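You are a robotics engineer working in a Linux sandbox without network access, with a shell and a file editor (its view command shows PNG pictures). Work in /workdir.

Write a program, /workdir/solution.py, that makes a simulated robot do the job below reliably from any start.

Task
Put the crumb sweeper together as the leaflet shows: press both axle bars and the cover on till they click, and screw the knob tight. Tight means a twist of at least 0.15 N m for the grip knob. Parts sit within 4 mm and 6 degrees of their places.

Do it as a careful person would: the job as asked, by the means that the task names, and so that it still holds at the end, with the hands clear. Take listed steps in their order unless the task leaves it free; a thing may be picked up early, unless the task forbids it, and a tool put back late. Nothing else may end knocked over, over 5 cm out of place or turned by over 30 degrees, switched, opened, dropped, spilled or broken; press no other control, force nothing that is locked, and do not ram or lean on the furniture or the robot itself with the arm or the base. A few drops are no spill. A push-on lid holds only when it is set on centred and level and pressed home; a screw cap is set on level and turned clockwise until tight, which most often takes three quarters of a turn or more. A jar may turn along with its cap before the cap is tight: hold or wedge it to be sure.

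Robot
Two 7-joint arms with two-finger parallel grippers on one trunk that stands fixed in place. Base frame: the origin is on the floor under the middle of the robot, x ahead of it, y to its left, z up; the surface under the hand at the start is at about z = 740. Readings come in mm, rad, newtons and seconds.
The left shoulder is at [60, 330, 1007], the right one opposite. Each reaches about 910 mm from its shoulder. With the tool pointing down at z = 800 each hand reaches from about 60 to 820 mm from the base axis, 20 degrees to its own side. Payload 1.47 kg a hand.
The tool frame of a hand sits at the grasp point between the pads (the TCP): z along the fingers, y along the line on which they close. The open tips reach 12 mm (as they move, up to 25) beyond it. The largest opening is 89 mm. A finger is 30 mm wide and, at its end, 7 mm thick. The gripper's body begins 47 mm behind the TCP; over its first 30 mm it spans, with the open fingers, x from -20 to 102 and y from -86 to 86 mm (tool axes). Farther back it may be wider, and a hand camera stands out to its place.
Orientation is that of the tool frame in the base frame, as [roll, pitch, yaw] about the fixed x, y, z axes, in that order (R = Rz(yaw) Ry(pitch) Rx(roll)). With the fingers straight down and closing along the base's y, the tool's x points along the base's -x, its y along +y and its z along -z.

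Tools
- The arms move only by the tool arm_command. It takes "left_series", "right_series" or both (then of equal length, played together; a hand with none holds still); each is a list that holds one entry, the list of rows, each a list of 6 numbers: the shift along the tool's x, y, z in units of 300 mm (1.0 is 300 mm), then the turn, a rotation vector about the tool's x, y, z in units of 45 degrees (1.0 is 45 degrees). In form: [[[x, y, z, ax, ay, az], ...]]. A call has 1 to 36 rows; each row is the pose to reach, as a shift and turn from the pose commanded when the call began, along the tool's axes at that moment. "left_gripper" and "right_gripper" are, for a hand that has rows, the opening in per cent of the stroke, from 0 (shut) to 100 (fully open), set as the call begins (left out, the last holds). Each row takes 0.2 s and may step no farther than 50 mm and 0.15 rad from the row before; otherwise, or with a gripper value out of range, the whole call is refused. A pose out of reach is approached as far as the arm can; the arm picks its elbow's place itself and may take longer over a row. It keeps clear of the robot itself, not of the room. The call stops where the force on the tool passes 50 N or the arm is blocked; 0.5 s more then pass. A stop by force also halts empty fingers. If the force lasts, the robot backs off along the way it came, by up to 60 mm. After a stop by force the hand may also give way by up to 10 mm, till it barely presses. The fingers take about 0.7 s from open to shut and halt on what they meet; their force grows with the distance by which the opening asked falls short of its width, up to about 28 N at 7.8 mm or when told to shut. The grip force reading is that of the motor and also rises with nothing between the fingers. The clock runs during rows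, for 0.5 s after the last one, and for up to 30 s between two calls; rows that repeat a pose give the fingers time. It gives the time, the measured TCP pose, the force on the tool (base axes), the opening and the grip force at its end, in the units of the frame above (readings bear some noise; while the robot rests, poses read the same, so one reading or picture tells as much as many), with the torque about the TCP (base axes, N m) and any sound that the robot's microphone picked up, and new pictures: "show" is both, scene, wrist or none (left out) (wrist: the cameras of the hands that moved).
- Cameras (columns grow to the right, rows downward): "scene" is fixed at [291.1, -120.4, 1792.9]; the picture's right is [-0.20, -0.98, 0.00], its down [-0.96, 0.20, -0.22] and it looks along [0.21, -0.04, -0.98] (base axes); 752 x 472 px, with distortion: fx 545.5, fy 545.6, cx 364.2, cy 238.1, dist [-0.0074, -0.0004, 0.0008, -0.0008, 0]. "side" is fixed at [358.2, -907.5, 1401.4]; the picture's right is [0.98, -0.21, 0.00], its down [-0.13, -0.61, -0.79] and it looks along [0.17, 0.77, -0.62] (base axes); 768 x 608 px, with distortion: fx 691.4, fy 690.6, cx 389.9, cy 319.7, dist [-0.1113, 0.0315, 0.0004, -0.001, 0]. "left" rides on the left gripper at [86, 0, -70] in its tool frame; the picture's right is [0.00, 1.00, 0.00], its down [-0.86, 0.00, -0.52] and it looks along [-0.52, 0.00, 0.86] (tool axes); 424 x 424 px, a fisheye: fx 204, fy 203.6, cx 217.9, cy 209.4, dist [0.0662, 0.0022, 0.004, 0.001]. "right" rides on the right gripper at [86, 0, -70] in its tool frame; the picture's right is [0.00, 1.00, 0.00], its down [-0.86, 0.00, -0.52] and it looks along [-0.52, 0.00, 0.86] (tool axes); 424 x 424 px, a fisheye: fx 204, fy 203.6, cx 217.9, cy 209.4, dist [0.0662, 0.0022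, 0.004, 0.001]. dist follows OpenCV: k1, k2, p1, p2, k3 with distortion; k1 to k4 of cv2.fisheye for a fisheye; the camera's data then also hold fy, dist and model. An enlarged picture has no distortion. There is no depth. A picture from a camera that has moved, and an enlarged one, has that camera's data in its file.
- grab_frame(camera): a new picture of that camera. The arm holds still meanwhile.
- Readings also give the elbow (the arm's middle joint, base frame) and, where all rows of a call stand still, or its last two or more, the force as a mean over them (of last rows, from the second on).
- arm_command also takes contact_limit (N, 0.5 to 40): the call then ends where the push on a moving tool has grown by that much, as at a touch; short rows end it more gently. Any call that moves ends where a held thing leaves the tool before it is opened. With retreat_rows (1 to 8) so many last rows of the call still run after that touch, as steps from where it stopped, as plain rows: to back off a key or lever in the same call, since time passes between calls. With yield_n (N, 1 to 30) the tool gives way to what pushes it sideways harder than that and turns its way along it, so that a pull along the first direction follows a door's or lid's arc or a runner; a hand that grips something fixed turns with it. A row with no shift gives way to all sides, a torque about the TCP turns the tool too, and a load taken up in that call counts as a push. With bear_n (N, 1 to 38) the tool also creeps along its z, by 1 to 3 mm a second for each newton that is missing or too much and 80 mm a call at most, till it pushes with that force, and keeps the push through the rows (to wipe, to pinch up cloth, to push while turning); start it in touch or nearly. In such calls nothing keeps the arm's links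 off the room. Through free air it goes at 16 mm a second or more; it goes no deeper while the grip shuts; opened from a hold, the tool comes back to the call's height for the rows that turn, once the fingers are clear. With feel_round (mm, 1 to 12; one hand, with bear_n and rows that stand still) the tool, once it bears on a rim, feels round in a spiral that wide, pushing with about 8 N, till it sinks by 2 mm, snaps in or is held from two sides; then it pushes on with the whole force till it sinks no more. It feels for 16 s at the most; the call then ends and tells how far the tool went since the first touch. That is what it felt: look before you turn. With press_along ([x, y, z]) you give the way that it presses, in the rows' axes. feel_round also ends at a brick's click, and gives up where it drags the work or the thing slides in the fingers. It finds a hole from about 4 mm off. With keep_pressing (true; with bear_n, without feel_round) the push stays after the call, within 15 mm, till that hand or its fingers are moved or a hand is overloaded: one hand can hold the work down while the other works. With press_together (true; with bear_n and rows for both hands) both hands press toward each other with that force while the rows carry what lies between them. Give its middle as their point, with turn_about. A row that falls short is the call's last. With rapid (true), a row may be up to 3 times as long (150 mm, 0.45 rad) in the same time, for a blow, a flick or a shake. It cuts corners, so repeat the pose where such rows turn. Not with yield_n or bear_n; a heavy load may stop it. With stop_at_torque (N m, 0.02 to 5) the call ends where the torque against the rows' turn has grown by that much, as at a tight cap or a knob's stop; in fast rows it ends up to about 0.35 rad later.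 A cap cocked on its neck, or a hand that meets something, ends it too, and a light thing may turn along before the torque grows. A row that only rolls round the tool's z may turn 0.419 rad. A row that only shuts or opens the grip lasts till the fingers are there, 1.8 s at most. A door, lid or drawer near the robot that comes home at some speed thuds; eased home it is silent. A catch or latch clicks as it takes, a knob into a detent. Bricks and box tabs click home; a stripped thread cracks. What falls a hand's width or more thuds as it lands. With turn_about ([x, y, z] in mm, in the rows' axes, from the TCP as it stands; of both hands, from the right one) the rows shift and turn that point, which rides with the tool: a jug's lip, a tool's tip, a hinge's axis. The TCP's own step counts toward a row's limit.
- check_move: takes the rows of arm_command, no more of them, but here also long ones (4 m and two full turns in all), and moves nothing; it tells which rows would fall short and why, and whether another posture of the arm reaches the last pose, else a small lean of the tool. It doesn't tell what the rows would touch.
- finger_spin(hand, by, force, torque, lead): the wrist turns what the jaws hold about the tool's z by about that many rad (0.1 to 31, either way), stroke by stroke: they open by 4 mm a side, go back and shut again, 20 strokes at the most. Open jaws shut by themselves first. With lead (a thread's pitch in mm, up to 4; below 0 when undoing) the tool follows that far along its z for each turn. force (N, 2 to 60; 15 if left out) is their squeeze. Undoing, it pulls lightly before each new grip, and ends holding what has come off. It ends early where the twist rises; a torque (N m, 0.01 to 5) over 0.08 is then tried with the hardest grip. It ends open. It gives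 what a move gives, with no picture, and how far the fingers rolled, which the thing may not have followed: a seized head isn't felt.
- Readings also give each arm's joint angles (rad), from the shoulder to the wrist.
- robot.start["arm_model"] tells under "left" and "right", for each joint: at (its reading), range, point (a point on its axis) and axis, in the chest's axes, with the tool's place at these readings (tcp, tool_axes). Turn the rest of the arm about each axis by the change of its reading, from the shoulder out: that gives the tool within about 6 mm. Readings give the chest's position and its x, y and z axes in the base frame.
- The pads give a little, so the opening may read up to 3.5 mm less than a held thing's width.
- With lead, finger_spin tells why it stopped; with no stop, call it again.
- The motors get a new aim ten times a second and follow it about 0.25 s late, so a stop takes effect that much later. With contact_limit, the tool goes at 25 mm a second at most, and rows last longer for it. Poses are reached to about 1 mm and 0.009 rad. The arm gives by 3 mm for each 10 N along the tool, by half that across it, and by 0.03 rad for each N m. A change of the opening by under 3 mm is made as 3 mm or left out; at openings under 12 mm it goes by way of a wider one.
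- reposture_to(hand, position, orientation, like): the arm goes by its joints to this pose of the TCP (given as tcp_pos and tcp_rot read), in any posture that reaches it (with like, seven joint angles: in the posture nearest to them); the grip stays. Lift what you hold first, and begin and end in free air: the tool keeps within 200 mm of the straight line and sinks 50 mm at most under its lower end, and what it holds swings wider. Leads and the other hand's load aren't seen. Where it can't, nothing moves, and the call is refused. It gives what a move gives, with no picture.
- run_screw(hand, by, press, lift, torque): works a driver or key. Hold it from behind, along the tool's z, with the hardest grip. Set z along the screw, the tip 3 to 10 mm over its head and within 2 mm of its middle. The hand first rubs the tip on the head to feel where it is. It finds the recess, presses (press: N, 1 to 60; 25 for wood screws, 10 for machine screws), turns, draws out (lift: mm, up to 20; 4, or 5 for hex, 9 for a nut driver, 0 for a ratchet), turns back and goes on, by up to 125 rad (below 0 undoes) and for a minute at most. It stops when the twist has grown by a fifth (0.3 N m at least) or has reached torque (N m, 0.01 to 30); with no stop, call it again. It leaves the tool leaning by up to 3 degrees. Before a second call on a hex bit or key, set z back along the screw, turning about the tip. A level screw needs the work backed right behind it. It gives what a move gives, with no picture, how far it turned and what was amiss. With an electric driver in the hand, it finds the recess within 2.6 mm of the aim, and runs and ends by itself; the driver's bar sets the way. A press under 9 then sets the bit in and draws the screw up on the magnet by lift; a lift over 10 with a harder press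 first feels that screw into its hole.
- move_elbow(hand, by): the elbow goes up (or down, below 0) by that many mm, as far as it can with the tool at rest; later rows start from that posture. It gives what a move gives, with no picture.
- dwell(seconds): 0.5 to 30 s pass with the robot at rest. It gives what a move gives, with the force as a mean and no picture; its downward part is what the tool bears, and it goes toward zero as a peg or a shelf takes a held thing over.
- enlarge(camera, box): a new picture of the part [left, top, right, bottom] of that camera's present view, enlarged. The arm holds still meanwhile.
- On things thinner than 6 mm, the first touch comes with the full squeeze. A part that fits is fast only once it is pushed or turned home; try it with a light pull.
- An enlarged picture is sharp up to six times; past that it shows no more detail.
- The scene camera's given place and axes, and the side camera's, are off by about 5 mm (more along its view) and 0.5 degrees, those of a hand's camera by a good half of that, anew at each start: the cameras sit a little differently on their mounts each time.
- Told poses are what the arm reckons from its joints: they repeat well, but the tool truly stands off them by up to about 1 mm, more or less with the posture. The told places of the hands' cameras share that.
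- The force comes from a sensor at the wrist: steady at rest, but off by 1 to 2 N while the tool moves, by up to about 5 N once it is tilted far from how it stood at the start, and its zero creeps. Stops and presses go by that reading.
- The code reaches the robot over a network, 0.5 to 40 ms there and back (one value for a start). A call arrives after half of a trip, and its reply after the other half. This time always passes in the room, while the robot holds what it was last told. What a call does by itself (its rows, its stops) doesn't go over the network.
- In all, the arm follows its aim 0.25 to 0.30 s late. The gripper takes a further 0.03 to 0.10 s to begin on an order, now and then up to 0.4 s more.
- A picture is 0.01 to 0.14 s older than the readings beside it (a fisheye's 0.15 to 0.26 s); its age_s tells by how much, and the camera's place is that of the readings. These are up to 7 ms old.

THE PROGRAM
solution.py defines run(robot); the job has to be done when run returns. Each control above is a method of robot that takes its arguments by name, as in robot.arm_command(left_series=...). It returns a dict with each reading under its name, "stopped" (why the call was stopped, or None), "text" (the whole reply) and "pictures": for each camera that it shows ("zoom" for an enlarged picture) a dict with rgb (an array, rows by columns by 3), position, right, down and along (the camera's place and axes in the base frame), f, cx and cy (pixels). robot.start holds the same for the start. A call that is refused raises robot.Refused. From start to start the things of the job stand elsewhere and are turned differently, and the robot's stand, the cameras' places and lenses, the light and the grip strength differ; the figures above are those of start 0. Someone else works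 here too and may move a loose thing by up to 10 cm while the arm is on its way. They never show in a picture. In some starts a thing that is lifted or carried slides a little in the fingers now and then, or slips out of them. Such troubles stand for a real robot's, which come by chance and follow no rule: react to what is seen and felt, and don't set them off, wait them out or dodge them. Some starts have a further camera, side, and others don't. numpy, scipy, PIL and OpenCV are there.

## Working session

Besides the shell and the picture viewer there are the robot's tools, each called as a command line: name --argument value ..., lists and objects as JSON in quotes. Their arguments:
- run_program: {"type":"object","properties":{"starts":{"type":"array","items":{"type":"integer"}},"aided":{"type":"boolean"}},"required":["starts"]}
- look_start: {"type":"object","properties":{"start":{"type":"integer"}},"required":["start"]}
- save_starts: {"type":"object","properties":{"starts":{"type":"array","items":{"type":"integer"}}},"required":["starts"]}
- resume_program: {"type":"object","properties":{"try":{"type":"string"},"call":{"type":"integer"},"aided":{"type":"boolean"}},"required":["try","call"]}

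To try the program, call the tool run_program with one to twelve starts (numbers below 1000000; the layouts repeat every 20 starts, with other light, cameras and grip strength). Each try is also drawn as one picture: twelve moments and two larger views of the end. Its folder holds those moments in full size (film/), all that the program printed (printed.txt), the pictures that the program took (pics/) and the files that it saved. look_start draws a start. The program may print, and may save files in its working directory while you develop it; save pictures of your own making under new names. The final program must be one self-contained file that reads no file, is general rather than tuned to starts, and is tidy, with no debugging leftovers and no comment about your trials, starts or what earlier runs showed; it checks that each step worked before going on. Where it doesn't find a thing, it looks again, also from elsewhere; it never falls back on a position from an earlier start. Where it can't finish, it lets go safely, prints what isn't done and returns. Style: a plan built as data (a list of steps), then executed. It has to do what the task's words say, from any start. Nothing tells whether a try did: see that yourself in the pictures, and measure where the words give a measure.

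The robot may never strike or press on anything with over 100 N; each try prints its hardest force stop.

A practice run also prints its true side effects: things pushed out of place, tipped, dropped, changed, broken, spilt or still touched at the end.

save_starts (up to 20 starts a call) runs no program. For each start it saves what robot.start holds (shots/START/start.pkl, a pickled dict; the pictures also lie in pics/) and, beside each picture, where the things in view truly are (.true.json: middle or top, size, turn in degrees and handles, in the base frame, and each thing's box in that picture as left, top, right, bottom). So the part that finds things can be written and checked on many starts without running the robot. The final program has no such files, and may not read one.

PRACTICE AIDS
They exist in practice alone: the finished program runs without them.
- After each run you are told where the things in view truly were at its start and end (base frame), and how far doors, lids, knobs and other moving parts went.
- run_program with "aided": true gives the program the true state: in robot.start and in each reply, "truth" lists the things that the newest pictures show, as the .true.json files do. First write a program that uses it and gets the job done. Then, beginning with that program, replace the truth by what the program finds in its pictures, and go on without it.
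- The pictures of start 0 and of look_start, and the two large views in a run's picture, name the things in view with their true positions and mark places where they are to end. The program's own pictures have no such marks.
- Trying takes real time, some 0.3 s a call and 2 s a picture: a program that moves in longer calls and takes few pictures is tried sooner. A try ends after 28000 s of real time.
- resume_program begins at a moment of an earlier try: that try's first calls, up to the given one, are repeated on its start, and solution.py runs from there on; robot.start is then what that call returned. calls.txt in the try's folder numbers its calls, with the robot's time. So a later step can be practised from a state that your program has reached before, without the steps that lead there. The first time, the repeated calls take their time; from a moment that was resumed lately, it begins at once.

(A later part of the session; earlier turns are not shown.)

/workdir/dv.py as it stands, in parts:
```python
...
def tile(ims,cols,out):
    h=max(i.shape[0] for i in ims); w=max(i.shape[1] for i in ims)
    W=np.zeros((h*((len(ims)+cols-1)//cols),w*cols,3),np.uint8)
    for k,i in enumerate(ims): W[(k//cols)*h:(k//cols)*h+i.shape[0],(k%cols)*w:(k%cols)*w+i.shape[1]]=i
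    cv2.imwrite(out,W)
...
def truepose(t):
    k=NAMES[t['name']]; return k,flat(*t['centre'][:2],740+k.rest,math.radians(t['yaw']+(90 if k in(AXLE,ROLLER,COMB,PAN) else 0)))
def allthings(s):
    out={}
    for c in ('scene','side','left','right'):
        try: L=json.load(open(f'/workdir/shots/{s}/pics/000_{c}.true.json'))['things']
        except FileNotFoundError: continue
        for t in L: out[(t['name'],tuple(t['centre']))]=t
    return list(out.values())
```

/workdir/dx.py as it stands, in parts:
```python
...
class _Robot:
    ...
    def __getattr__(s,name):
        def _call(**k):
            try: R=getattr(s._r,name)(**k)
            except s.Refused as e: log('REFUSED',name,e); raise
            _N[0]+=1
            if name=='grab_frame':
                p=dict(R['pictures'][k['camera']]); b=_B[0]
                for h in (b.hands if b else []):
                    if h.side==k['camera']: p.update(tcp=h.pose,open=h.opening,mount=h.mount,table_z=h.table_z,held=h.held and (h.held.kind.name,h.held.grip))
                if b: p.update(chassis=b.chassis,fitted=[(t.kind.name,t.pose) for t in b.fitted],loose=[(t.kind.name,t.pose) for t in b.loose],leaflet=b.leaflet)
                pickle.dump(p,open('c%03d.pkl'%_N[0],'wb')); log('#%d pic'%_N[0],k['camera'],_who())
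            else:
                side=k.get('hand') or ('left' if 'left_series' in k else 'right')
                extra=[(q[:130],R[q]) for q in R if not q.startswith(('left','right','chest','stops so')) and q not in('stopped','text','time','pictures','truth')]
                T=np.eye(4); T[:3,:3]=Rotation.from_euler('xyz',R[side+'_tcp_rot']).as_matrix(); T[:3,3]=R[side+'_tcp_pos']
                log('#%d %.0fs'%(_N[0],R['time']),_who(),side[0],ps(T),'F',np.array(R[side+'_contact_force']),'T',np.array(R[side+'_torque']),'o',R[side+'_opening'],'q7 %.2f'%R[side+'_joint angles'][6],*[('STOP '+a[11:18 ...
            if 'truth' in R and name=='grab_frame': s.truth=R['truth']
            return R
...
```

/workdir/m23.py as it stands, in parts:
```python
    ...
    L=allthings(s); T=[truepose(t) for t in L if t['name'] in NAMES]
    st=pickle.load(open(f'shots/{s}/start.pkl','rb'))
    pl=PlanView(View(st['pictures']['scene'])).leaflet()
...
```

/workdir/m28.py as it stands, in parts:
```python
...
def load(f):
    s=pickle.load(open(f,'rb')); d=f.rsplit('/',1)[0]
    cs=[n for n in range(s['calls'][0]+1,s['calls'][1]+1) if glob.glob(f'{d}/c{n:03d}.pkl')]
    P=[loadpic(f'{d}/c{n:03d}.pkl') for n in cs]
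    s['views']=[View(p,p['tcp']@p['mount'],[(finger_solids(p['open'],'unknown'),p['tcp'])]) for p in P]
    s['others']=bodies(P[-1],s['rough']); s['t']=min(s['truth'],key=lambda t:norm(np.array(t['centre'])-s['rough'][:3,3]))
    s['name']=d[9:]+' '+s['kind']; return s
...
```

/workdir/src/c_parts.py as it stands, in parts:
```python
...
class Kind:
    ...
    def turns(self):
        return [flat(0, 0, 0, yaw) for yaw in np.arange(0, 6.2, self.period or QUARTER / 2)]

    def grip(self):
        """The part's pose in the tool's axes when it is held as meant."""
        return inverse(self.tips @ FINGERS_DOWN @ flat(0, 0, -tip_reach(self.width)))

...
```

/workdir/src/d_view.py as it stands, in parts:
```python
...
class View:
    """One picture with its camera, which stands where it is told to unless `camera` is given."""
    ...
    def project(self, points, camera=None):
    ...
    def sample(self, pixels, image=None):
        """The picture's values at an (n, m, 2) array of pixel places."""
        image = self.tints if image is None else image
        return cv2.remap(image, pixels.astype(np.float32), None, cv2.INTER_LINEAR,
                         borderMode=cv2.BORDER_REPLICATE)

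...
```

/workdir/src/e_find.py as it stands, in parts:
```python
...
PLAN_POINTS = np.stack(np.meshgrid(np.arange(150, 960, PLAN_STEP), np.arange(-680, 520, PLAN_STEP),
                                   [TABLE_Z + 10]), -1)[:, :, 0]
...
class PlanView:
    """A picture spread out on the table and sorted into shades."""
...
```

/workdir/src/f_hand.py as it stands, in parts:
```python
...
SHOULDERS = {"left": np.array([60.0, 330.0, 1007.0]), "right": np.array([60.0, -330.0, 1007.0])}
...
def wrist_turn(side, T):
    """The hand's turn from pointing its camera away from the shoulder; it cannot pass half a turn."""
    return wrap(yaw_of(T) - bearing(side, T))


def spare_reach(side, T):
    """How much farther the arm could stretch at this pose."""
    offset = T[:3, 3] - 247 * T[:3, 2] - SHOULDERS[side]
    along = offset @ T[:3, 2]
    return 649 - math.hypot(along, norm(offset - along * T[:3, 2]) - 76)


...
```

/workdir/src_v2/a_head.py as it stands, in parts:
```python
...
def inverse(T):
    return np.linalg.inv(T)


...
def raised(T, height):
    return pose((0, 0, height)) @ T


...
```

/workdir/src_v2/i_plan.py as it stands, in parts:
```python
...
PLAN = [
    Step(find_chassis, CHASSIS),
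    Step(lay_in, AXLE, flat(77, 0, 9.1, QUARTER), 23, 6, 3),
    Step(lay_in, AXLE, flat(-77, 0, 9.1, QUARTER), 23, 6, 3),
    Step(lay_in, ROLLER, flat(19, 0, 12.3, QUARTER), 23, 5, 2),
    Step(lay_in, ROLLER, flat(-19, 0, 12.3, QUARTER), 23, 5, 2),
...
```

```bash
cd /workdir; sed -n 25,60p runs/021_start11/log.txt | cut -c1-230; echo; sed -n 186,215p runs/021_start8/log.txt | cut -c1-230
```

```text
#18 49s travel<park<use r [379.90 -520.40 1000.10] yaw -60.28 tilt 0.21 F [ 0.6 -0.1  0. ] T [0.01 0.09 0.01] o 34.4 q7 0.67
#19 pic scene overviews<find_stray<recover
#20 pic side overviews<find_stray<recover
#21 53s travel<approach<look_round r [429.10 -331.20 870.20] yaw 6.19 tilt 0.19 F [ 0.5 -0.4  0.1] T [0.05 0.06 0.02] o 39.7 q7 -0.04
#22 pic right look<look_round<find_stray
      fit measure_sweeper [498.18 -206.29 739.79] yaw 0.26 tilt 0.09 sup 0.92 n 635
#23 56s travel<approach<look_round r [416.80 -211.80 870.20] yaw 6.19 tilt 0.19 F [ 0.5 -0.1  0. ] T [0.01 0.08 0.  ] o 39.7 q7 0.23
#24 pic right look<look_round<find_stray
      fit measure_sweeper [498.87 -206.32 739.43] yaw 0.43 tilt 0.10 sup 0.86 n 770
STRAY wheel axle ('up', '[462.33 -275.82 748.69] yaw -172.94 tilt 0.00', 'room 9') truth ([463.0, -276.0, 749.0], 9)
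#25 59s travel<approach<recover r [449.10 -277.20 819.40] yaw 6.88 tilt 0.18 F [ 0.5 -0.2  0.3] T [0.03 0.07 0.01] o 17.7 q7 0.01
#26 60s recover<fetch<fetch r [449.20 -277.90 795.00] yaw 6.88 tilt 0.29 F [0.2 0.  0.1] T [-0.01  0.02  0.01] o 17.7 q7 -0.01
#27 62s lower<grasp<recover r [449.00 -277.60 768.80] yaw 6.88 tilt 0.18 F [ 0.4 -0.1  0.1] T [0.   0.06 0.01] o 17.7 q7 -0.04
#28 63s grip<grasp<recover r [449.00 -277.60 768.90] yaw 6.88 tilt 0.18 F [0.7 0.  0.6] T [0.02 0.07 0.01] o 17.7 q7 -0.04
#29 65s grip<grasp<recover r [449.00 -277.60 768.80] yaw 6.88 tilt 0.18 F [ 0.3 -0.3  0.3] T [0.05 0.05 0.01] o 17.7 q7 -0.04
SETBACK the fingers have missed the wheel axle
#30 66s rise<free_hand<run r [449.10 -277.60 799.30] yaw 6.88 tilt 0.12 F [0.3 0.2 0.1] T [-0.03  0.05  0.01] o 17.7 q7 -0.01
#31 69s travel<park<use r [380.20 -520.40 999.80] yaw -60.10 tilt 0.15 F [0.9 0.1 0.3] T [-0.02  0.14  0.01] o 17.7 q7 0.67
#32 pic scene overviews<find_stray<recover
#33 pic side overviews<find_stray<recover
#34 73s travel<approach<look_round r [429.00 -330.50 870.00] yaw 5.21 tilt 0.03 F [ 0.3 -0.1  0. ] T [0.   0.04 0.02] o 39.7 q7 -0.01
#35 pic right look<look_round<find_stray
      fit measure_sweeper [498.52 -203.73 739.66] yaw -0.98 tilt 0.10 sup 0.92 n 622
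#36 76s travel<approach<look_round r [418.20 -211.00 869.70] yaw 5.21 tilt 0.03 F [0.2 0.2 0.1] T [-0.04  0.04  0.01] o 39.7 q7 0.26
#37 pic right look<look_round<find_stray
      fit measure_sweeper [499.09 -203.54 739.39] yaw -0.77 tilt 0.14 sup 0.87 n 760
STRAY wheel axle ('up', '[462.37 -275.66 748.57] yaw -174.35 tilt 0.01', 'room 13') truth ([463.0, -276.0, 749.0], 0)
#38 79s travel<approach<recover r [462.50 -276.20 818.60] yaw 5.79 tilt 0.09 F [0.4 0.2 0.5] T [-0.03  0.07  0.01] o 17.7 q7 0.01
#39 80s recover<fetch<fetch r [462.50 -275.90 795.30] yaw 5.79 tilt 0.15 F [ 0.7 -0.1  0.3] T [0.01 0.11 0.  ] o 17.7 q7 -0.01
#40 82s lower<grasp<recover r [462.50 -275.60 769.00] yaw 5.79 tilt 0.02 F [ 0.4 -0.1  0.3] T [0.01 0.06 0.01] o 17.7 q7 -0.04
#41 83s grip<grasp<recover r [462.50 -275.60 769.10] yaw 5.79 tilt 0.02 F [0.4 0.  0.6] T [0.   0.05 0.02] o 9.6 q7 -0.04
#42 84s grasp<recover<fetch r [462.10 -275.50 789.10] yaw 5.79 tilt 0.09 F [ 0.4  0.  -0.2] T [0.   0.07 0.  ] o 9.6 q7 -0.02
#43 91s travel<convey<set_down r [440.20 40.70 794.60] yaw 44.98 tilt 0.02 F [0.3 0.1 0.2] T [-0.01  0.05  0.  ] o 9.6 q7 -0.01
#44 94s lower<set_down<set_aside r [440.00 40.60 769.30] yaw 44.98 tilt 0.02 F [0.2 0.  0.1] T [0.01 0.03 0.01] o 9.6 q7 -0.01 STOP row 12 
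#45 95s grip<release<set_down r [440.00 40.60 769.30] yaw 44.98 tilt 0.02 F [0.3 0.  0.3] T [-0.01  0.05  0.01] o 15.5 q7 -0.01
#46 96s rise<release<set_down r [440.10 40.20 804.40] yaw 44.98 tilt 0.02 F [ 0.3 -0.2 -0.2] T [0.01 0.06 0.  ] o 15.5 q7 -0.01

#137 pic right look<look_round<find_stray
      fit measure_sweeper [553.86 -125.94 739.61] yaw 87.88 tilt 0.04 sup 0.86 n 463
STRAY wheel axle ('up', '[492.59 -227.31 748.62] yaw -93.81 tilt 3.16', 'room 1') truth ([492.0, -226.0, 749.0], 67)
#138 293s travel<approach<recover r [492.90 -240.70 819.60] yaw 86.23 tilt 2.98 F [ 0.7 -0.5 -0.1] T [0.08 0.14 0.  ] o 18.0 q7 -1.40
#139 294s recover<fetch<fetch r [492.50 -240.40 795.30] yaw 86.23 tilt 3.09 F [0.9 0.  0.2] T [0.   0.16 0.02] o 18.0 q7 -1.43
#140 296s lower<grasp<recover r [492.80 -240.10 769.50] yaw 86.23 tilt 2.98 F [ 0.7  0.  -0.4] T [0.   0.13 0.02] o 18.0 q7 -1.48
#141 297s grip<grasp<recover r [492.80 -240.00 769.50] yaw 86.23 tilt 2.98 F [ 0.6  0.  -0.3] T [0.02 0.13 0.01] o 17.5 q7 -1.48
#142 299s grip<grasp<recover r [492.80 -240.10 769.50] yaw 86.23 tilt 2.98 F [ 0.5 -0.1 -0.5] T [0.02 0.11 0.01] o 17.5 q7 -1.48
SETBACK the fingers have missed the wheel axle
#143 300s rise<free_hand<run r [492.60 -240.30 799.10] yaw 86.23 tilt 2.98 F [ 0.7  0.1 -0.3] T [-0.01  0.13  0.01] o 17.5 q7 -1.44
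#144 306s travel<park<use r [380.10 -519.80 1000.50] yaw -59.99 tilt 0.15 F [ 0.6 -0.3 -0.1] T [0.05 0.11 0.02] o 17.5 q7 0.71
#145 pic scene overviews<find_stray<recover
#146 pic side overviews<find_stray<recover
#147 311s travel<approach<look_round r [559.20 -268.80 870.30] yaw 87.78 tilt 0.09 F [ 0.5  0.  -0.4] T [0.01 0.1  0.01] o 39.5 q7 -1.51
#148 pic right look<look_round<find_stray
      fit measure_sweeper [553.93 -126.48 739.53] yaw 87.92 tilt 0.03 sup 0.79 n 612
#149 314s travel<approach<look_round r [438.90 -264.80 869.90] yaw 87.72 tilt 0.09 F [ 1.   0.  -0.2] T [0.01 0.16 0.01] o 39.5 q7 -1.29
#150 pic right look<look_round<find_stray
      fit measure_sweeper [553.96 -125.99 739.52] yaw 87.96 tilt 0.08 sup 0.88 n 459
STRAY wheel axle ('up', '[491.05 -227.17 748.52] yaw -94.06 tilt 2.73', 'room 3') truth ([490.0, -226.0, 749.0], 68)
#151 316s travel<approach<recover r [491.00 -239.90 819.30] yaw 86.00 tilt 2.60 F [ 0.5 -0.3 -0.1] T [0.03 0.1  0.02] o 17.5 q7 -1.35
#152 317s recover<fetch<fetch r [491.00 -240.30 795.40] yaw 85.89 tilt 2.60 F [0.6 0.1 0.4] T [-0.01  0.1   0.01] o 17.5 q7 -1.38
#153 319s lower<grasp<recover r [491.10 -239.80 769.10] yaw 86.00 tilt 2.65 F [ 0.5 -0.1  0.2] T [0.02 0.1  0.02] o 17.5 q7 -1.41
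#154 320s grip<grasp<recover r [491.10 -239.80 769.10] yaw 86.00 tilt 2.60 F [0.4 0.  0.2] T [0.01 0.09 0.02] o 17.5 q7 -1.41
#155 322s grip<grasp<recover r [491.10 -239.80 769.10] yaw 86.00 tilt 2.60 F [0.5 0.  0.2] T [0.   0.1  0.02] o 17.5 q7 -1.41
SETBACK the fingers have missed the wheel axle
#156 323s rise<free_hand<run r [491.20 -240.20 798.70] yaw 86.00 tilt 2.60 F [ 0.3 -0.2  0.1] T [0.04 0.09 0.01] o 17.5 q7 -1.38
#157 329s travel<park<use r [380.30 -519.80 1000.20] yaw -60.10 tilt 0.11 F [ 0.5 -0.3 -0.3] T [0.05 0.09 0.02] o 17.5 q7 0.68
#158 pic scene overviews<find_stray<recover
#159 pic side overviews<find_stray<recover
```

```bash
cd /workdir; cat dv.py; ls shots | head -50; python3 - <<'E'
import json,glob
t=json.load(open(glob.glob('shots/0/pics/*scene.true.json')[0]))
for q in (t if isinstance(t,list) else t.get('things',t)): print(q)
E
```

```text
# development helpers
import glob,pickle,json,sys,time
for f in sorted(glob.glob('/workdir/src/*.py')):
    exec(compile(open(f).read(),f,'exec'))
np.set_printoptions(precision=2,suppress=True,linewidth=170)
def loadpic(path):
    if path.endswith('.pkl'): return pickle.load(open(path,'rb'))
    p=json.load(open(path[:-4]+'.json')); p['rgb']=cv2.imread(path)[...,::-1].copy(); return p
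def draw(view,fits,s=2,gain=1.4,label=''):
    im=cv2.resize(np.clip(view.rgb[...,::-1]*float(gain),0,255).astype(np.uint8),None,fx=s,fy=s,interpolation=cv2.INTER_CUBIC)
    for f in fits:
        if f is None or f.points is None: continue
        px=view.project(carry(f.pose,f.points)); m=((px-f.targets)*f.across).sum(1)
        for p,e,w in zip(px,m,f.weights):
            col=(0,255,0) if (w>0 and abs(e)<1) else ((0,200,255) if w>0 else (0,0,255))
            cv2.circle(im,tuple(np.round(((p+.5)*s-.5)*16).astype(int)),12,col,-1,cv2.LINE_AA,4)
    cv2.putText(im,label,(4,14),0,0.5,(0,255,255))
    return im
def tile(ims,cols,out):
    h=max(i.shape[0] for i in ims); w=max(i.shape[1] for i in ims)
    W=np.zeros((h*((len(ims)+cols-1)//cols),w*cols,3),np.uint8)
    for k,i in enumerate(ims): W[(k//cols)*h:(k//cols)*h+i.shape[0],(k%cols)*w:(k%cols)*w+i.shape[1]]=i
    cv2.imwrite(out,W)
def ps(T): return '[%.2f %.2f %.2f] yaw %.2f tilt %.2f'%(*T[:3,3],math.degrees(yaw_of(T)),math.degrees(math.acos(min(1,abs(T[2,2])))))

NAMES={'wheel axle':AXLE,'brush roller':ROLLER,'brush comb':COMB,'crumb pan':PAN,'axle bar':BAR,'sweeper cover':COVER,'grip knob':KNOB,'sweeper chassis':CHASSIS}
def truepose(t):
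    k=NAMES[t['name']]; return k,flat(*t['centre'][:2],740+k.rest,math.radians(t['yaw']+(90 if k in(AXLE,ROLLER,COMB,PAN) else 0)))
def allthings(s):
    out={}
    for c in ('scene','side','left','right'):
        try: L=json.load(open(f'/workdir/shots/{s}/pics/000_{c}.true.json'))['things']
        except FileNotFoundError: continue
        for t in L: out[(t['name'],tuple(t['centre']))]=t
    return list(out.values())
0
1
10
11
12
13
14
15
16
17
18
19
2
3
4
5
6
7
8
9
{'name': 'sweeper chassis', 'centre': [493.0, -165.0, 754.0], 'size': [192.0, 92.0, 27.0], 'yaw': -91.0, 'tilt': 0, 'foot_top_z': [740.0, 767.0], 'box': [311, 228, 416, 288]}
{'name': 'wheel axle', 'centre': [690.0, 103.0, 749.0], 'size': [18.0, 90.0, 18.0], 'yaw': -71.0, 'tilt': 0, 'foot_top_z': [740.0, 758.0], 'box': [201, 168, 225, 206]}
{'name': 'brush roller', 'centre': [585.0, -147.0, 752.0], 'size': [24.0, 90.0, 24.0], 'yaw': 24.0, 'tilt': 0, 'foot_top_z': [740.0, 764.0], 'box': [326, 197, 364, 226]}
{'name': 'crumb pan', 'centre': [665.0, -32.0, 752.0], 'size': [27.0, 70.0, 24.0], 'yaw': 97.0, 'tilt': 0, 'foot_top_z': [740.0, 764.0], 'box': [270, 166, 294, 204]}
{'name': 'wheel axle', 'centre': [425.0, 76.0, 749.0], 'size': [18.0, 90.0, 18.0], 'yaw': 136.0, 'tilt': 0, 'foot_top_z': [740.0, 758.0], 'box': [226, 301, 266, 329]}
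{'name': 'brush roller', 'centre': [350.0, -64.0, 752.0], 'size': [24.0, 90.0, 24.0], 'yaw': 148.0, 'tilt': 0, 'foot_top_z': [740.0, 764.0], 'box': [304, 327, 348, 352]}
{'name': 'crumb pan', 'centre': [471.0, -18.0, 752.0], 'size': [27.0, 70.0, 24.0], 'yaw': 61.0, 'tilt': 0, 'foot_top_z': [740.0, 764.0], 'box': [278, 261, 304, 300]}
{'name': 'brush comb', 'centre': [436.0, 179.0, 751.0], 'size': [8.0, 90.0, 23.0], 'yaw': 179.0, 'tilt': 0, 'foot_top_z': [740.0, 763.0], 'box': [177, 314, 216, 325]}
{'name': 'axle bar', 'centre': [397.0, -250.0, 745.0], 'size': [186.0, 10.0, 10.0], 'yaw': -95.0, 'tilt': 0, 'foot_top_z': [740.0, 750.0], 'box': [368, 287, 465, 304]}
{'name': 'axle bar', 'centre': [673.0, -215.0, 745.0], 'size': [186.0, 10.0, 10.0], 'yaw': -84.0, 'tilt': 0, 'foot_top_z': [740.0, 750.0], 'box': [325, 150, 415, 181]}
{'name': 'sweeper cover', 'centre': [571.0, -444.0, 762.0], 'size': [199.0, 99.0, 44.0], 'yaw': 131.0, 'tilt': 0, 'foot_top_z': [740.0, 784.0], 'box': [502, 139, 522, 160]}
{'name': 'grip knob', 'centre': [332.0, -155.0, 757.0], 'size': [44.0, 44.0, 35.0], 'yaw': 62.0, 'tilt': 0, 'foot_top_z': [740.0, 775.0], 'box': [363, 326, 387, 351]}
{'name': 'leaflet', 'centre': [862.0, -192.0, 873.0], 'size': [420.0, 193.0, 265.0], 'yaw': -89.0, 'tilt': 0, 'foot_top_z': [740.0, 1005.0], 'box': [204, -7, 450, 147]}
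```

```bash
cd /workdir; cat > m32.py <<'E'
from dv import *
ims=[]
for s in range(20):
    st=pickle.load(open(f'shots/{s}/start.pkl','rb'))
    plan=PlanView(View(st['pictures']['scene']))
    v=plan.view
    rgb=v.sample(v.project(PLAN_POINTS*(1,1,0)+(0,0,740)),v.rgb)[...,::-1].copy()
    rgb=np.clip(rgb*1.3,0,255).astype(np.uint8)
    m=plan.maps['table']>0
    rgb[m]=(0.75*rgb[m]+(0,60,0)).astype(np.uint8)
    for x in (300,400): cv2.line(rgb,(int((x-150)/2),0),(int((x-150)/2),600),(0,0,255),1)
    th=allthings(s)
    xs=[t['centre'][0] for t in th if t['name']!='leaflet']; ys=[t['centre'][1] for t in th if t['name']!='leaflet']
    print(s,'x',min(xs),max(xs),'y',min(ys),max(ys),'chassis',[t['centre'][:2] for t in th if 'chassis' in t['name']][:1])
    im=cv2.resize(rgb,None,fx=.6,fy=.6,interpolation=cv2.INTER_AREA); cv2.putText(im,str(s),(4,14),0,0.5,(0,255,255)); ims.append(im)
tile(ims,7,'v/a.png')
E
python3 m32.py
```

```text
0 x 332.0 690.0 y -444.0 179.0 chassis [[493.0, -165.0]]
1 x 245.0 610.0 y -357.0 221.0 chassis [[415.0, -49.0]]
2 x 289.0 632.0 y -217.0 329.0 chassis [[495.0, 13.0]]
3 x 335.0 733.0 y -375.0 301.0 chassis [[529.0, -31.0]]
4 x 346.0 695.0 y -358.0 356.0 chassis [[506.0, -28.0]]
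5 x 368.0 662.0 y -438.0 176.0 chassis [[540.0, -150.0]]
6 x 270.0 628.0 y -377.0 345.0 chassis [[381.0, -76.0]]
7 x 319.0 690.0 y -239.0 378.0 chassis [[510.0, 27.0]]
8 x 361.0 736.0 y -412.0 171.0 chassis [[552.0, -123.0]]
9 x 278.0 584.0 y -363.0 315.0 chassis [[428.0, -85.0]]
10 x 398.0 764.0 y -381.0 196.0 chassis [[697.0, -101.0]]
11 x 326.0 660.0 y -433.0 203.0 chassis [[500.0, -206.0]]
12 x 398.0 741.0 y -512.0 178.0 chassis [[538.0, -232.0]]
13 x 387.0 684.0 y -331.0 317.0 chassis [[525.0, -20.0]]
14 x 400.0 653.0 y -459.0 219.0 chassis [[540.0, -150.0]]
15 x 309.0 658.0 y -360.0 179.0 chassis [[481.0, -105.0]]
16 x 264.0 657.0 y -373.0 323.0 chassis [[574.0, 1.0]]
17 x 298.0 669.0 y -405.0 204.0 chassis [[419.0, -79.0]]
18 x 317.0 627.0 y -242.0 367.0 chassis [[588.0, -9.0]]
19 x 256.0 694.0 y -372.0 225.0 chassis [[564.0, -151.0]]
```

View /workdir/v/a.png

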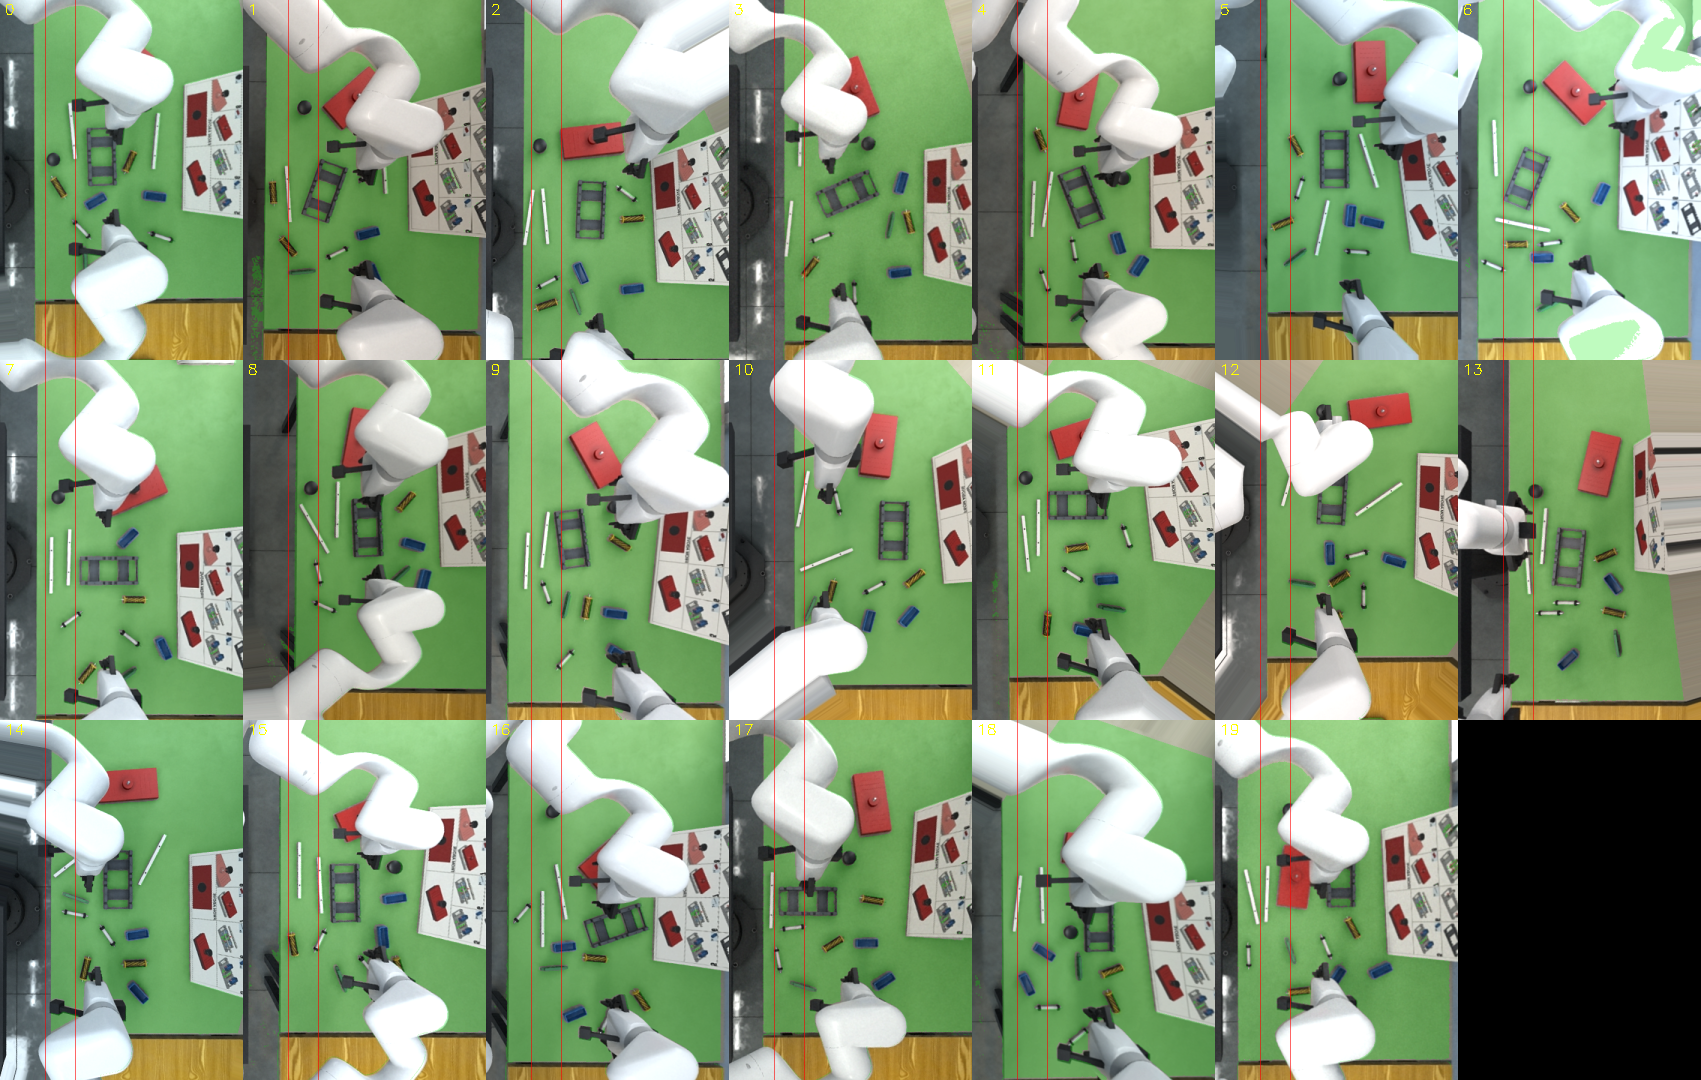

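```bash
cd /workdir; grep -h "SETBACK" runs/01[0-7]_*/log.txt | sort | uniq -c | sort -rn | head -30; grep -l "sweeper is not where" runs/01*/log.txt; cat > m33.py <<'E'
from dv import *
class H: 
    def __init__(s,side): s.side=side
for s in range(20):
    th=allthings(s)
    c=[t for t in th if 'chassis' in t['name']][0]; C=truepose(c)[1]
    out=[]
    for st in PLAN[1:]:
        if st.action in(lay_in,start_thread):
            best=-1e3
            for side in SHOULDERS:
                for turn in st.kind.turns():
                    T=C@st.seat@turn@inverse(st.kind.grip())
                    if abs(wrist_turn(side,T))<2.5: best=max(best,min(spare_reach(side,U) for U in (T,raised(T,50))))
            out.append(int(best))
    print(s,c['centre'][:2],c['yaw'],out)
E
python3 m33.py
```

```text
      6 SETBACK the chassis is not to be seen
      6 SETBACK no hand gets the wheel axle to its place
      4 SETBACK the comb does not go into its place
      4 SETBACK the brush roller is not where it was
      3 SETBACK the cover is not in the fingers
      2 SETBACK the wheel axle is not where it was
      2 SETBACK the crumb pan is not where it was
      2 SETBACK the cover is not where it was
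      2 SETBACK the comb is not where it was
      1 SETBACK the wheel axle is not in the fingers
      1 SETBACK the sweeper is not where it was
      1 SETBACK the crumb pan is not in the fingers
      1 SETBACK the crumb pan does not go into its place
      1 SETBACK the cover does not click
      1 SETBACK the brush roller is not in the fingers
      1 SETBACK the axle bar is not where it was
      1 SETBACK the axle bar does not go into its place
runs/017_start127/log.txt
0 [493.0, -165.0] -91.0 [279, 223, 263, 249, 254, 270, 234, 222, 298, 251, 243]
1 [415.0, -49.0] -71.0 [286, 270, 272, 260, 264, 278, 246, 231, 308, 261, 253]
2 [495.0, 13.0] -88.0 [208, 226, 177, 193, 180, 192, 209, 159, 224, 178, 171]
3 [529.0, -31.0] -23.0 [118, 204, 153, 175, 162, 134, 188, 156, 207, 160, 154]
4 [506.0, -28.0] -111.0 [243, 167, 197, 166, 180, 219, 160, 171, 219, 177, 171]
5 [540.0, -150.0] -90.0 [229, 176, 214, 200, 205, 220, 187, 173, 250, 203, 196]
6 [381.0, -76.0] 112.0 [282, 324, 304, 314, 306, 291, 318, 350, 272, 303, 295]
7 [510.0, 27.0] 180.0 [240, 113, 193, 162, 176, 215, 135, 185, 215, 173, 167]
8 [552.0, -123.0] -93.0 [215, 149, 194, 178, 184, 204, 162, 155, 229, 182, 176]
9 [428.0, -85.0] -97.0 [323, 225, 289, 265, 274, 304, 242, 255, 317, 271, 264]
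10 [697.0, -101.0] 92.0 [17, 64, 38, 50, 43, 27, 56, 87, 9, 41, 36]
11 [500.0, -206.0] -180.0 [335, 189, 280, 244, 260, 306, 214, 289, 266, 257, 249]
12 [538.0, -232.0] -86.0 [236, 216, 234, 229, 230, 234, 221, 191, 271, 227, 220]
13 [525.0, -20.0] -84.0 [193, 188, 170, 153, 160, 181, 169, 132, 205, 157, 151]
14 [540.0, -150.0] -90.0 [229, 176, 214, 200, 205, 220, 187, 173, 250, 203, 196]
15 [481.0, -105.0] -91.0 [275, 201, 251, 233, 240, 262, 215, 213, 284, 237, 230]
16 [574.0, 1.0] 162.0 [185, 59, 129, 97, 109, 156, 76, 152, 138, 107, 101]
17 [419.0, -79.0] 0.0 [217, 341, 266, 296, 278, 239, 317, 269, 317, 275, 267]
18 [588.0, -9.0] 90.0 [132, 139, 103, 113, 101, 117, 125, 146, 76, 99, 94]
19 [564.0, -151.0] 90.0 [156, 206, 179, 191, 183, 166, 198, 228, 151, 181, 175]
```

```bash
cd /workdir; grep -n -B12 -A8 "sweeper is not where" runs/017_start127/log.txt | cut -c1-200; grep -n SURVEY runs/017_start127/log.txt | cut -c1-300; for r in 017_start130 016_start110; do grep "fit measure_sweeper" runs/$r/log.txt | awk 'NR%6==1' | cut -c1-100; done
```

```text
474-#293 432s tighten<run<run r [522.60 28.50 831.30] yaw -88.06 tilt 0.43 F [ 0.9  0.1 -0.5] T [0.   0.17 0.01] o 55.1 q7 2.14
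475-#294 434s roll<tighten<run r [522.80 28.50 831.20] yaw 163.69 tilt 0.26 F [ 1.   0.1 -0.9] T [0.02 0.17 0.01] o 55.1 q7 -1.92
476-#295 436s settle<tighten<run r [522.70 27.30 833.00] yaw 163.58 tilt 0.42 F [ 0.9  0.2 -0.5] T [-0.02  0.16  0.02] o 55.1 q7 -1.92
477-#296 437s grip<tighten<run r [522.90 27.20 833.30] yaw 163.58 tilt 0.47 F [ 1.   0.1 -0.4] T [0.01 0.15 0.02] o 44.1 q7 -1.92
478-#297 438s tighten<run<run r [521.00 25.30 833.50] yaw 163.58 tilt 0.47 F [ 1.   0.6 -0.6] T [0.05 0.13 0.01] o 44.1 q7 -1.92
479-#298 440s bear<_bear<run_down r [522.70 26.90 833.10] yaw 163.52 tilt 0.55 F [-2.8 -4.  18.6] T [-0.18  0.27  0.02] o 44.1 q7 -1.91
480-      BEAR grip knob [0.30 -0.90 52.67] yaw 164.33 tilt 0.56 contact [0.38 5.74]
481-#299 446s roll<run_down<tighten r [523.20 27.40 832.10] yaw -88.29 tilt 0.64 F [-3.8 -2.  18.1] T [-0.14  0.3   0.05] o 44.1 q7 2.12
482-#300 447s rise<tighten<run r [522.10 26.40 832.30] yaw -88.29 tilt 0.64 F [1.9 1.4 2.7] T [0.06 0.07 0.03] o 44.1 q7 2.12
483-#301 448s grip<tighten<run r [520.80 25.20 829.50] yaw -88.29 tilt 0.15 F [ 1.   0.  -0.7] T [0.02 0.18 0.02] o 55.1 q7 2.13
484-#302 pic right look<knob_height<tighten
485-      fit measure_sweeper [522.05 22.37 739.85] yaw -0.90 tilt 0.03 sup 0.48 n 455
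486:SETBACK the sweeper is not where it was
487-#303 450s rise<free_hand<run r [521.00 24.80 859.60] yaw -88.41 tilt 0.15 F [ 0.8  0.2 -0.7] T [0.   0.14 0.01] o 55.1 q7 2.13
488-#304 454s travel<survey<_survey r [375.90 -519.80 997.40] yaw -60.33 tilt 0.51 F [ 0.5  0.2 -0.5] T [0.01 0.1  0.01] o 55.1 q7 0.85
489-#305 pic scene survey<_survey<find_chassis
490-SURVEY [526.53 23.50 740.00] yaw -0.78 tilt 0.01 []
491-#306 462s travel<hover<tighten r [528.40 22.80 859.90] yaw -0.97 tilt 0.27 F [ 0.7  0.  -0.5] T [0.02 0.13 0.02] o 55.1 q7 0.54
492-#307 pic right look<hover<tighten
493-      fit measure_sweeper [521.13 26.35 740.06] yaw -1.03 tilt 0.08 sup 0.89 n 237
494-#308 464s hover<tighten<run r [520.90 26.10 847.30] yaw -1.03 tilt 0.21 F [ 0.8  0.2 -0.6] T [0.01 0.14 0.01] o 55.1 q7 0.54
4:SURVEY [513.67 23.48 740.00] yaw -0.17 tilt 0.01 [('cover', 594, -242), ('bar', 322, 5), ('bar', 380, -20), ('pan', 574, -83), ('pan', 692, 280), ('roller', 440, 364), ('roller', 596, 119), ('axle', 388, 185), ('axle', 583, 248), ('comb', 567, 374), ('knob', 343, -216)]
365:SURVEY [522.54 21.13 740.00] yaw -0.09 tilt 0.00 [('cover', 567, -164), ('knob', 343, -216)]
490:SURVEY [526.53 23.50 740.00] yaw -0.78 tilt 0.01 []
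      fit measure_sweeper [696.63 -102.13 739.99] yaw 91.61 tilt 0.23 sup 0.85 n 827
      fit measure_sweeper [697.15 -103.48 739.87] yaw 91.27 tilt 0.07 sup 0.83 n 890
      fit measure_sweeper [697.37 -103.91 739.78] yaw 91.08 tilt 0.14 sup 0.87 n 843
      fit measure_sweeper [696.87 -104.61 739.68] yaw 91.20 tilt 0.13 sup 0.89 n 574
      fit measure_sweeper [699.16 -104.35 739.25] yaw 91.32 tilt 0.06 sup 0.86 n 506
      fit measure_sweeper [701.63 -102.93 740.29] yaw 90.98 tilt 0.14 sup 0.80 n 499
      fit measure_sweeper [704.99 -100.76 739.01] yaw 89.97 tilt 0.07 sup 0.82 n 246
      fit measure_sweeper [706.62 -102.13 739.33] yaw 92.40 tilt 0.07 sup 0.83 n 167
      fit measure_sweeper [696.66 -101.71 739.56] yaw 91.90 tilt 0.12 sup 0.78 n 781
      fit measure_sweeper [696.26 -102.72 739.08] yaw 91.70 tilt 0.11 sup 0.83 n 897
      fit measure_sweeper [696.72 -101.22 739.16] yaw 91.83 tilt 0.08 sup 0.76 n 893
      fit measure_sweeper [695.98 -101.27 738.91] yaw 92.53 tilt 0.12 sup 0.79 n 579
      fit measure_sweeper [697.52 -101.07 738.42] yaw 92.64 tilt 0.08 sup 0.84 n 529
      fit measure_sweeper [704.75 -97.22 738.67] yaw 92.42 tilt 0.02 sup 0.72 n 328
      fit measure_sweeper [706.43 -96.14 738.40] yaw 91.19 tilt 0.03 sup 0.81 n 254
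      fit measure_sweeper [706.83 -97.26 738.74] yaw 90.47 tilt 0.10 sup 0.87 n 164
```

```bash
cd /workdir; grep -n "STRAY\|PUSHED\|DROPPED\|SETBACK" runs/021_start8/log.txt | cut -c1-200 | head -40; echo; grep -n "STRAY\|PUSHED\|DROPPED\|SETBACK\|SURVEY" runs/021_start3/log.txt | cut -c1-200 | tail -42
```

```text
22:DROPPED wheel axle by
23:SETBACK injected
35:STRAY wheel axle ('up', '[474.41 -95.14 747.00] yaw 91.63 tilt 2.27', 'room 0') truth ([475.0, -96.0, 749.0], 147)
41:PUSHED True
51:STRAY wheel axle ('up', '[471.99 -34.21 748.49] yaw 93.71 tilt 0.00', 'room 9') truth ([472.0, -35.0, 749.0], 157)
68:STRAY wheel axle ('up', '[499.92 79.60 748.47] yaw 134.73 tilt 0.00', 'room 55') truth ([501.0, 79.0, 749.0], 157)
116:DROPPED wheel axle by
117:SETBACK injected
128:STRAY wheel axle ('up', '[495.58 -104.92 749.03] yaw -91.70 tilt 0.00', 'room 3') truth ([495.0, -104.0, 749.0], 57)
133:PUSHED True
143:STRAY wheel axle ('up', '[496.83 -136.36 748.26] yaw -91.73 tilt 1.07', 'room 2') truth ([496.0, -135.0, 749.0], 67)
148:PUSHED True
158:STRAY wheel axle ('up', '[495.43 -166.69 748.65] yaw -92.35 tilt 1.15', 'room 2') truth ([495.0, -165.0, 749.0], 67)
163:PUSHED True
173:STRAY wheel axle ('up', '[494.10 -197.18 747.86] yaw -93.32 tilt 2.12', 'room 1') truth ([494.0, -196.0, 749.0], 67)
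178:PUSHED True
188:STRAY wheel axle ('up', '[492.59 -227.31 748.62] yaw -93.81 tilt 3.16', 'room 1') truth ([492.0, -226.0, 749.0], 67)
194:SETBACK the fingers have missed the wheel axle
205:STRAY wheel axle ('up', '[491.05 -227.17 748.52] yaw -94.06 tilt 2.73', 'room 3') truth ([490.0, -226.0, 749.0], 68)
211:SETBACK the fingers have missed the wheel axle
222:STRAY wheel axle ('up', '[490.26 -226.71 748.70] yaw -95.40 tilt 2.67', 'room 2') truth ([490.0, -225.0, 749.0], 90)
228:SETBACK the fingers have missed the wheel axle
239:STRAY wheel axle ('up', '[490.29 -226.01 748.42] yaw -94.74 tilt 0.01', 'room 3') truth ([490.0, -225.0, 749.0], 90)
245:SETBACK the fingers have missed the wheel axle
256:STRAY wheel axle ('up', '[491.51 -226.48 748.76] yaw -94.04 tilt 3.73', 'room 2') truth ([491.0, -225.0, 749.0], 90)
262:SETBACK the fingers have missed the wheel axle

638:SETBACK injected
649:STRAY axle bar ('rolled0', '[541.44 11.69 764.60] yaw -22.56 tilt 8.97', 'room 0') truth ([546.0, 19.0, 745.0], 0)
655:SETBACK the fingers have missed the axle bar
666:STRAY axle bar ('up', '[550.79 8.56 759.09] yaw 154.68 tilt 10.79', 'room 0') truth ([546.0, 19.0, 745.0], 0)
673:SETBACK the fingers have missed the axle bar
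684:STRAY axle bar ('up', '[546.20 19.00 746.56] yaw 157.25 tilt 5.98', 'room 2') truth ([546.0, 19.0, 745.0], 0)
690:PUSHED True
698:STRAY axle bar ('up', '[683.86 -37.98 745.35] yaw 157.54 tilt 0.01', 'room 3') truth ([683.0, -40.0, 745.0], 0)
717:STRAY axle bar ('up', '[360.83 -100.56 745.38] yaw 134.70 tilt 0.00', 'room 52') truth ([360.0, -100.0, 745.0], 0)
771:DROPPED axle bar by
772:SETBACK injected
796:STRAY axle bar ('up', '[533.45 22.95 745.34] yaw 157.04 tilt 5.37', 'room 2') truth ([533.0, 23.0, 745.0], 0)
815:STRAY axle bar ('up', '[379.64 -79.79 745.38] yaw 135.03 tilt 0.00', 'room 58') truth ([379.0, -80.0, 745.0], 0)
869:DROPPED cover on
870:SETBACK injected
879:STRAY cover ('up', '[506.69 7.40 784.66] yaw 161.98 tilt 9.25', 'room 0') truth ([506.0, 7.0, 785.0], 9)
896:STRAY cover ('up', '[399.10 119.83 761.25] yaw -135.43 tilt 0.08', 'room 53') truth ([400.0, 120.0, 762.0], 0)
951:DROPPED grip knob tip
952:SETBACK injected
963:STRAY grip knob None truth ([397.0, 28.0, 760.0], 71)
971:STRAY grip knob None truth ([397.0, 28.0, 760.0], 71)
987:STRAY grip knob None truth ([397.0, 28.0, 760.0], 71)
997:STRAY grip knob None truth ([397.0, 28.0, 760.0], 71)
1006:STRAY grip knob ('rolled0', '[395.90 24.55 762.55] yaw 144.84 tilt 0.01', 'room 39') truth ([397.0, 28.0, 760.0], 71)
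1020:SETBACK the grip knob is not where it was
1055:SURVEY [559.56 -39.81 740.00] yaw 156.67 tilt 0.00 [('knob', 354, 38)]
1060:SETBACK the grip knob is not where it was
1133:SETBACK the grip knob does not go into its place
1146:STRAY grip knob None truth ([374.0, 34.0, 760.0], 72)
1151:STRAY grip knob None truth ([374.0, 34.0, 760.0], 72)
1162:STRAY grip knob None truth ([374.0, 34.0, 760.0], 72)
1169:STRAY grip knob None truth ([374.0, 34.0, 760.0], 72)
1176:STRAY grip knob None truth ([374.0, 34.0, 760.0], 72)
1185:STRAY grip knob None truth ([374.0, 34.0, 760.0], 72)
1191:SURVEY [559.59 -39.83 740.00] yaw 156.64 tilt 0.00 [('knob', 388, 29)]
1196:SETBACK the grip knob is not where it was
1205:STRAY grip knob None truth ([374.0, 34.0, 760.0], 72)
1210:STRAY grip knob None truth ([374.0, 34.0, 760.0], 72)
1221:STRAY grip knob None truth ([374.0, 34.0, 760.0], 72)
1228:STRAY grip knob None truth ([374.0, 34.0, 760.0], 72)
1235:STRAY grip knob ('rolled0', '[375.90 34.48 760.80] yaw -106.73 tilt 0.00', 'room 78') truth ([374.0, 34.0, 760.0], 72)
1241:SETBACK the fingers have missed the grip knob
```

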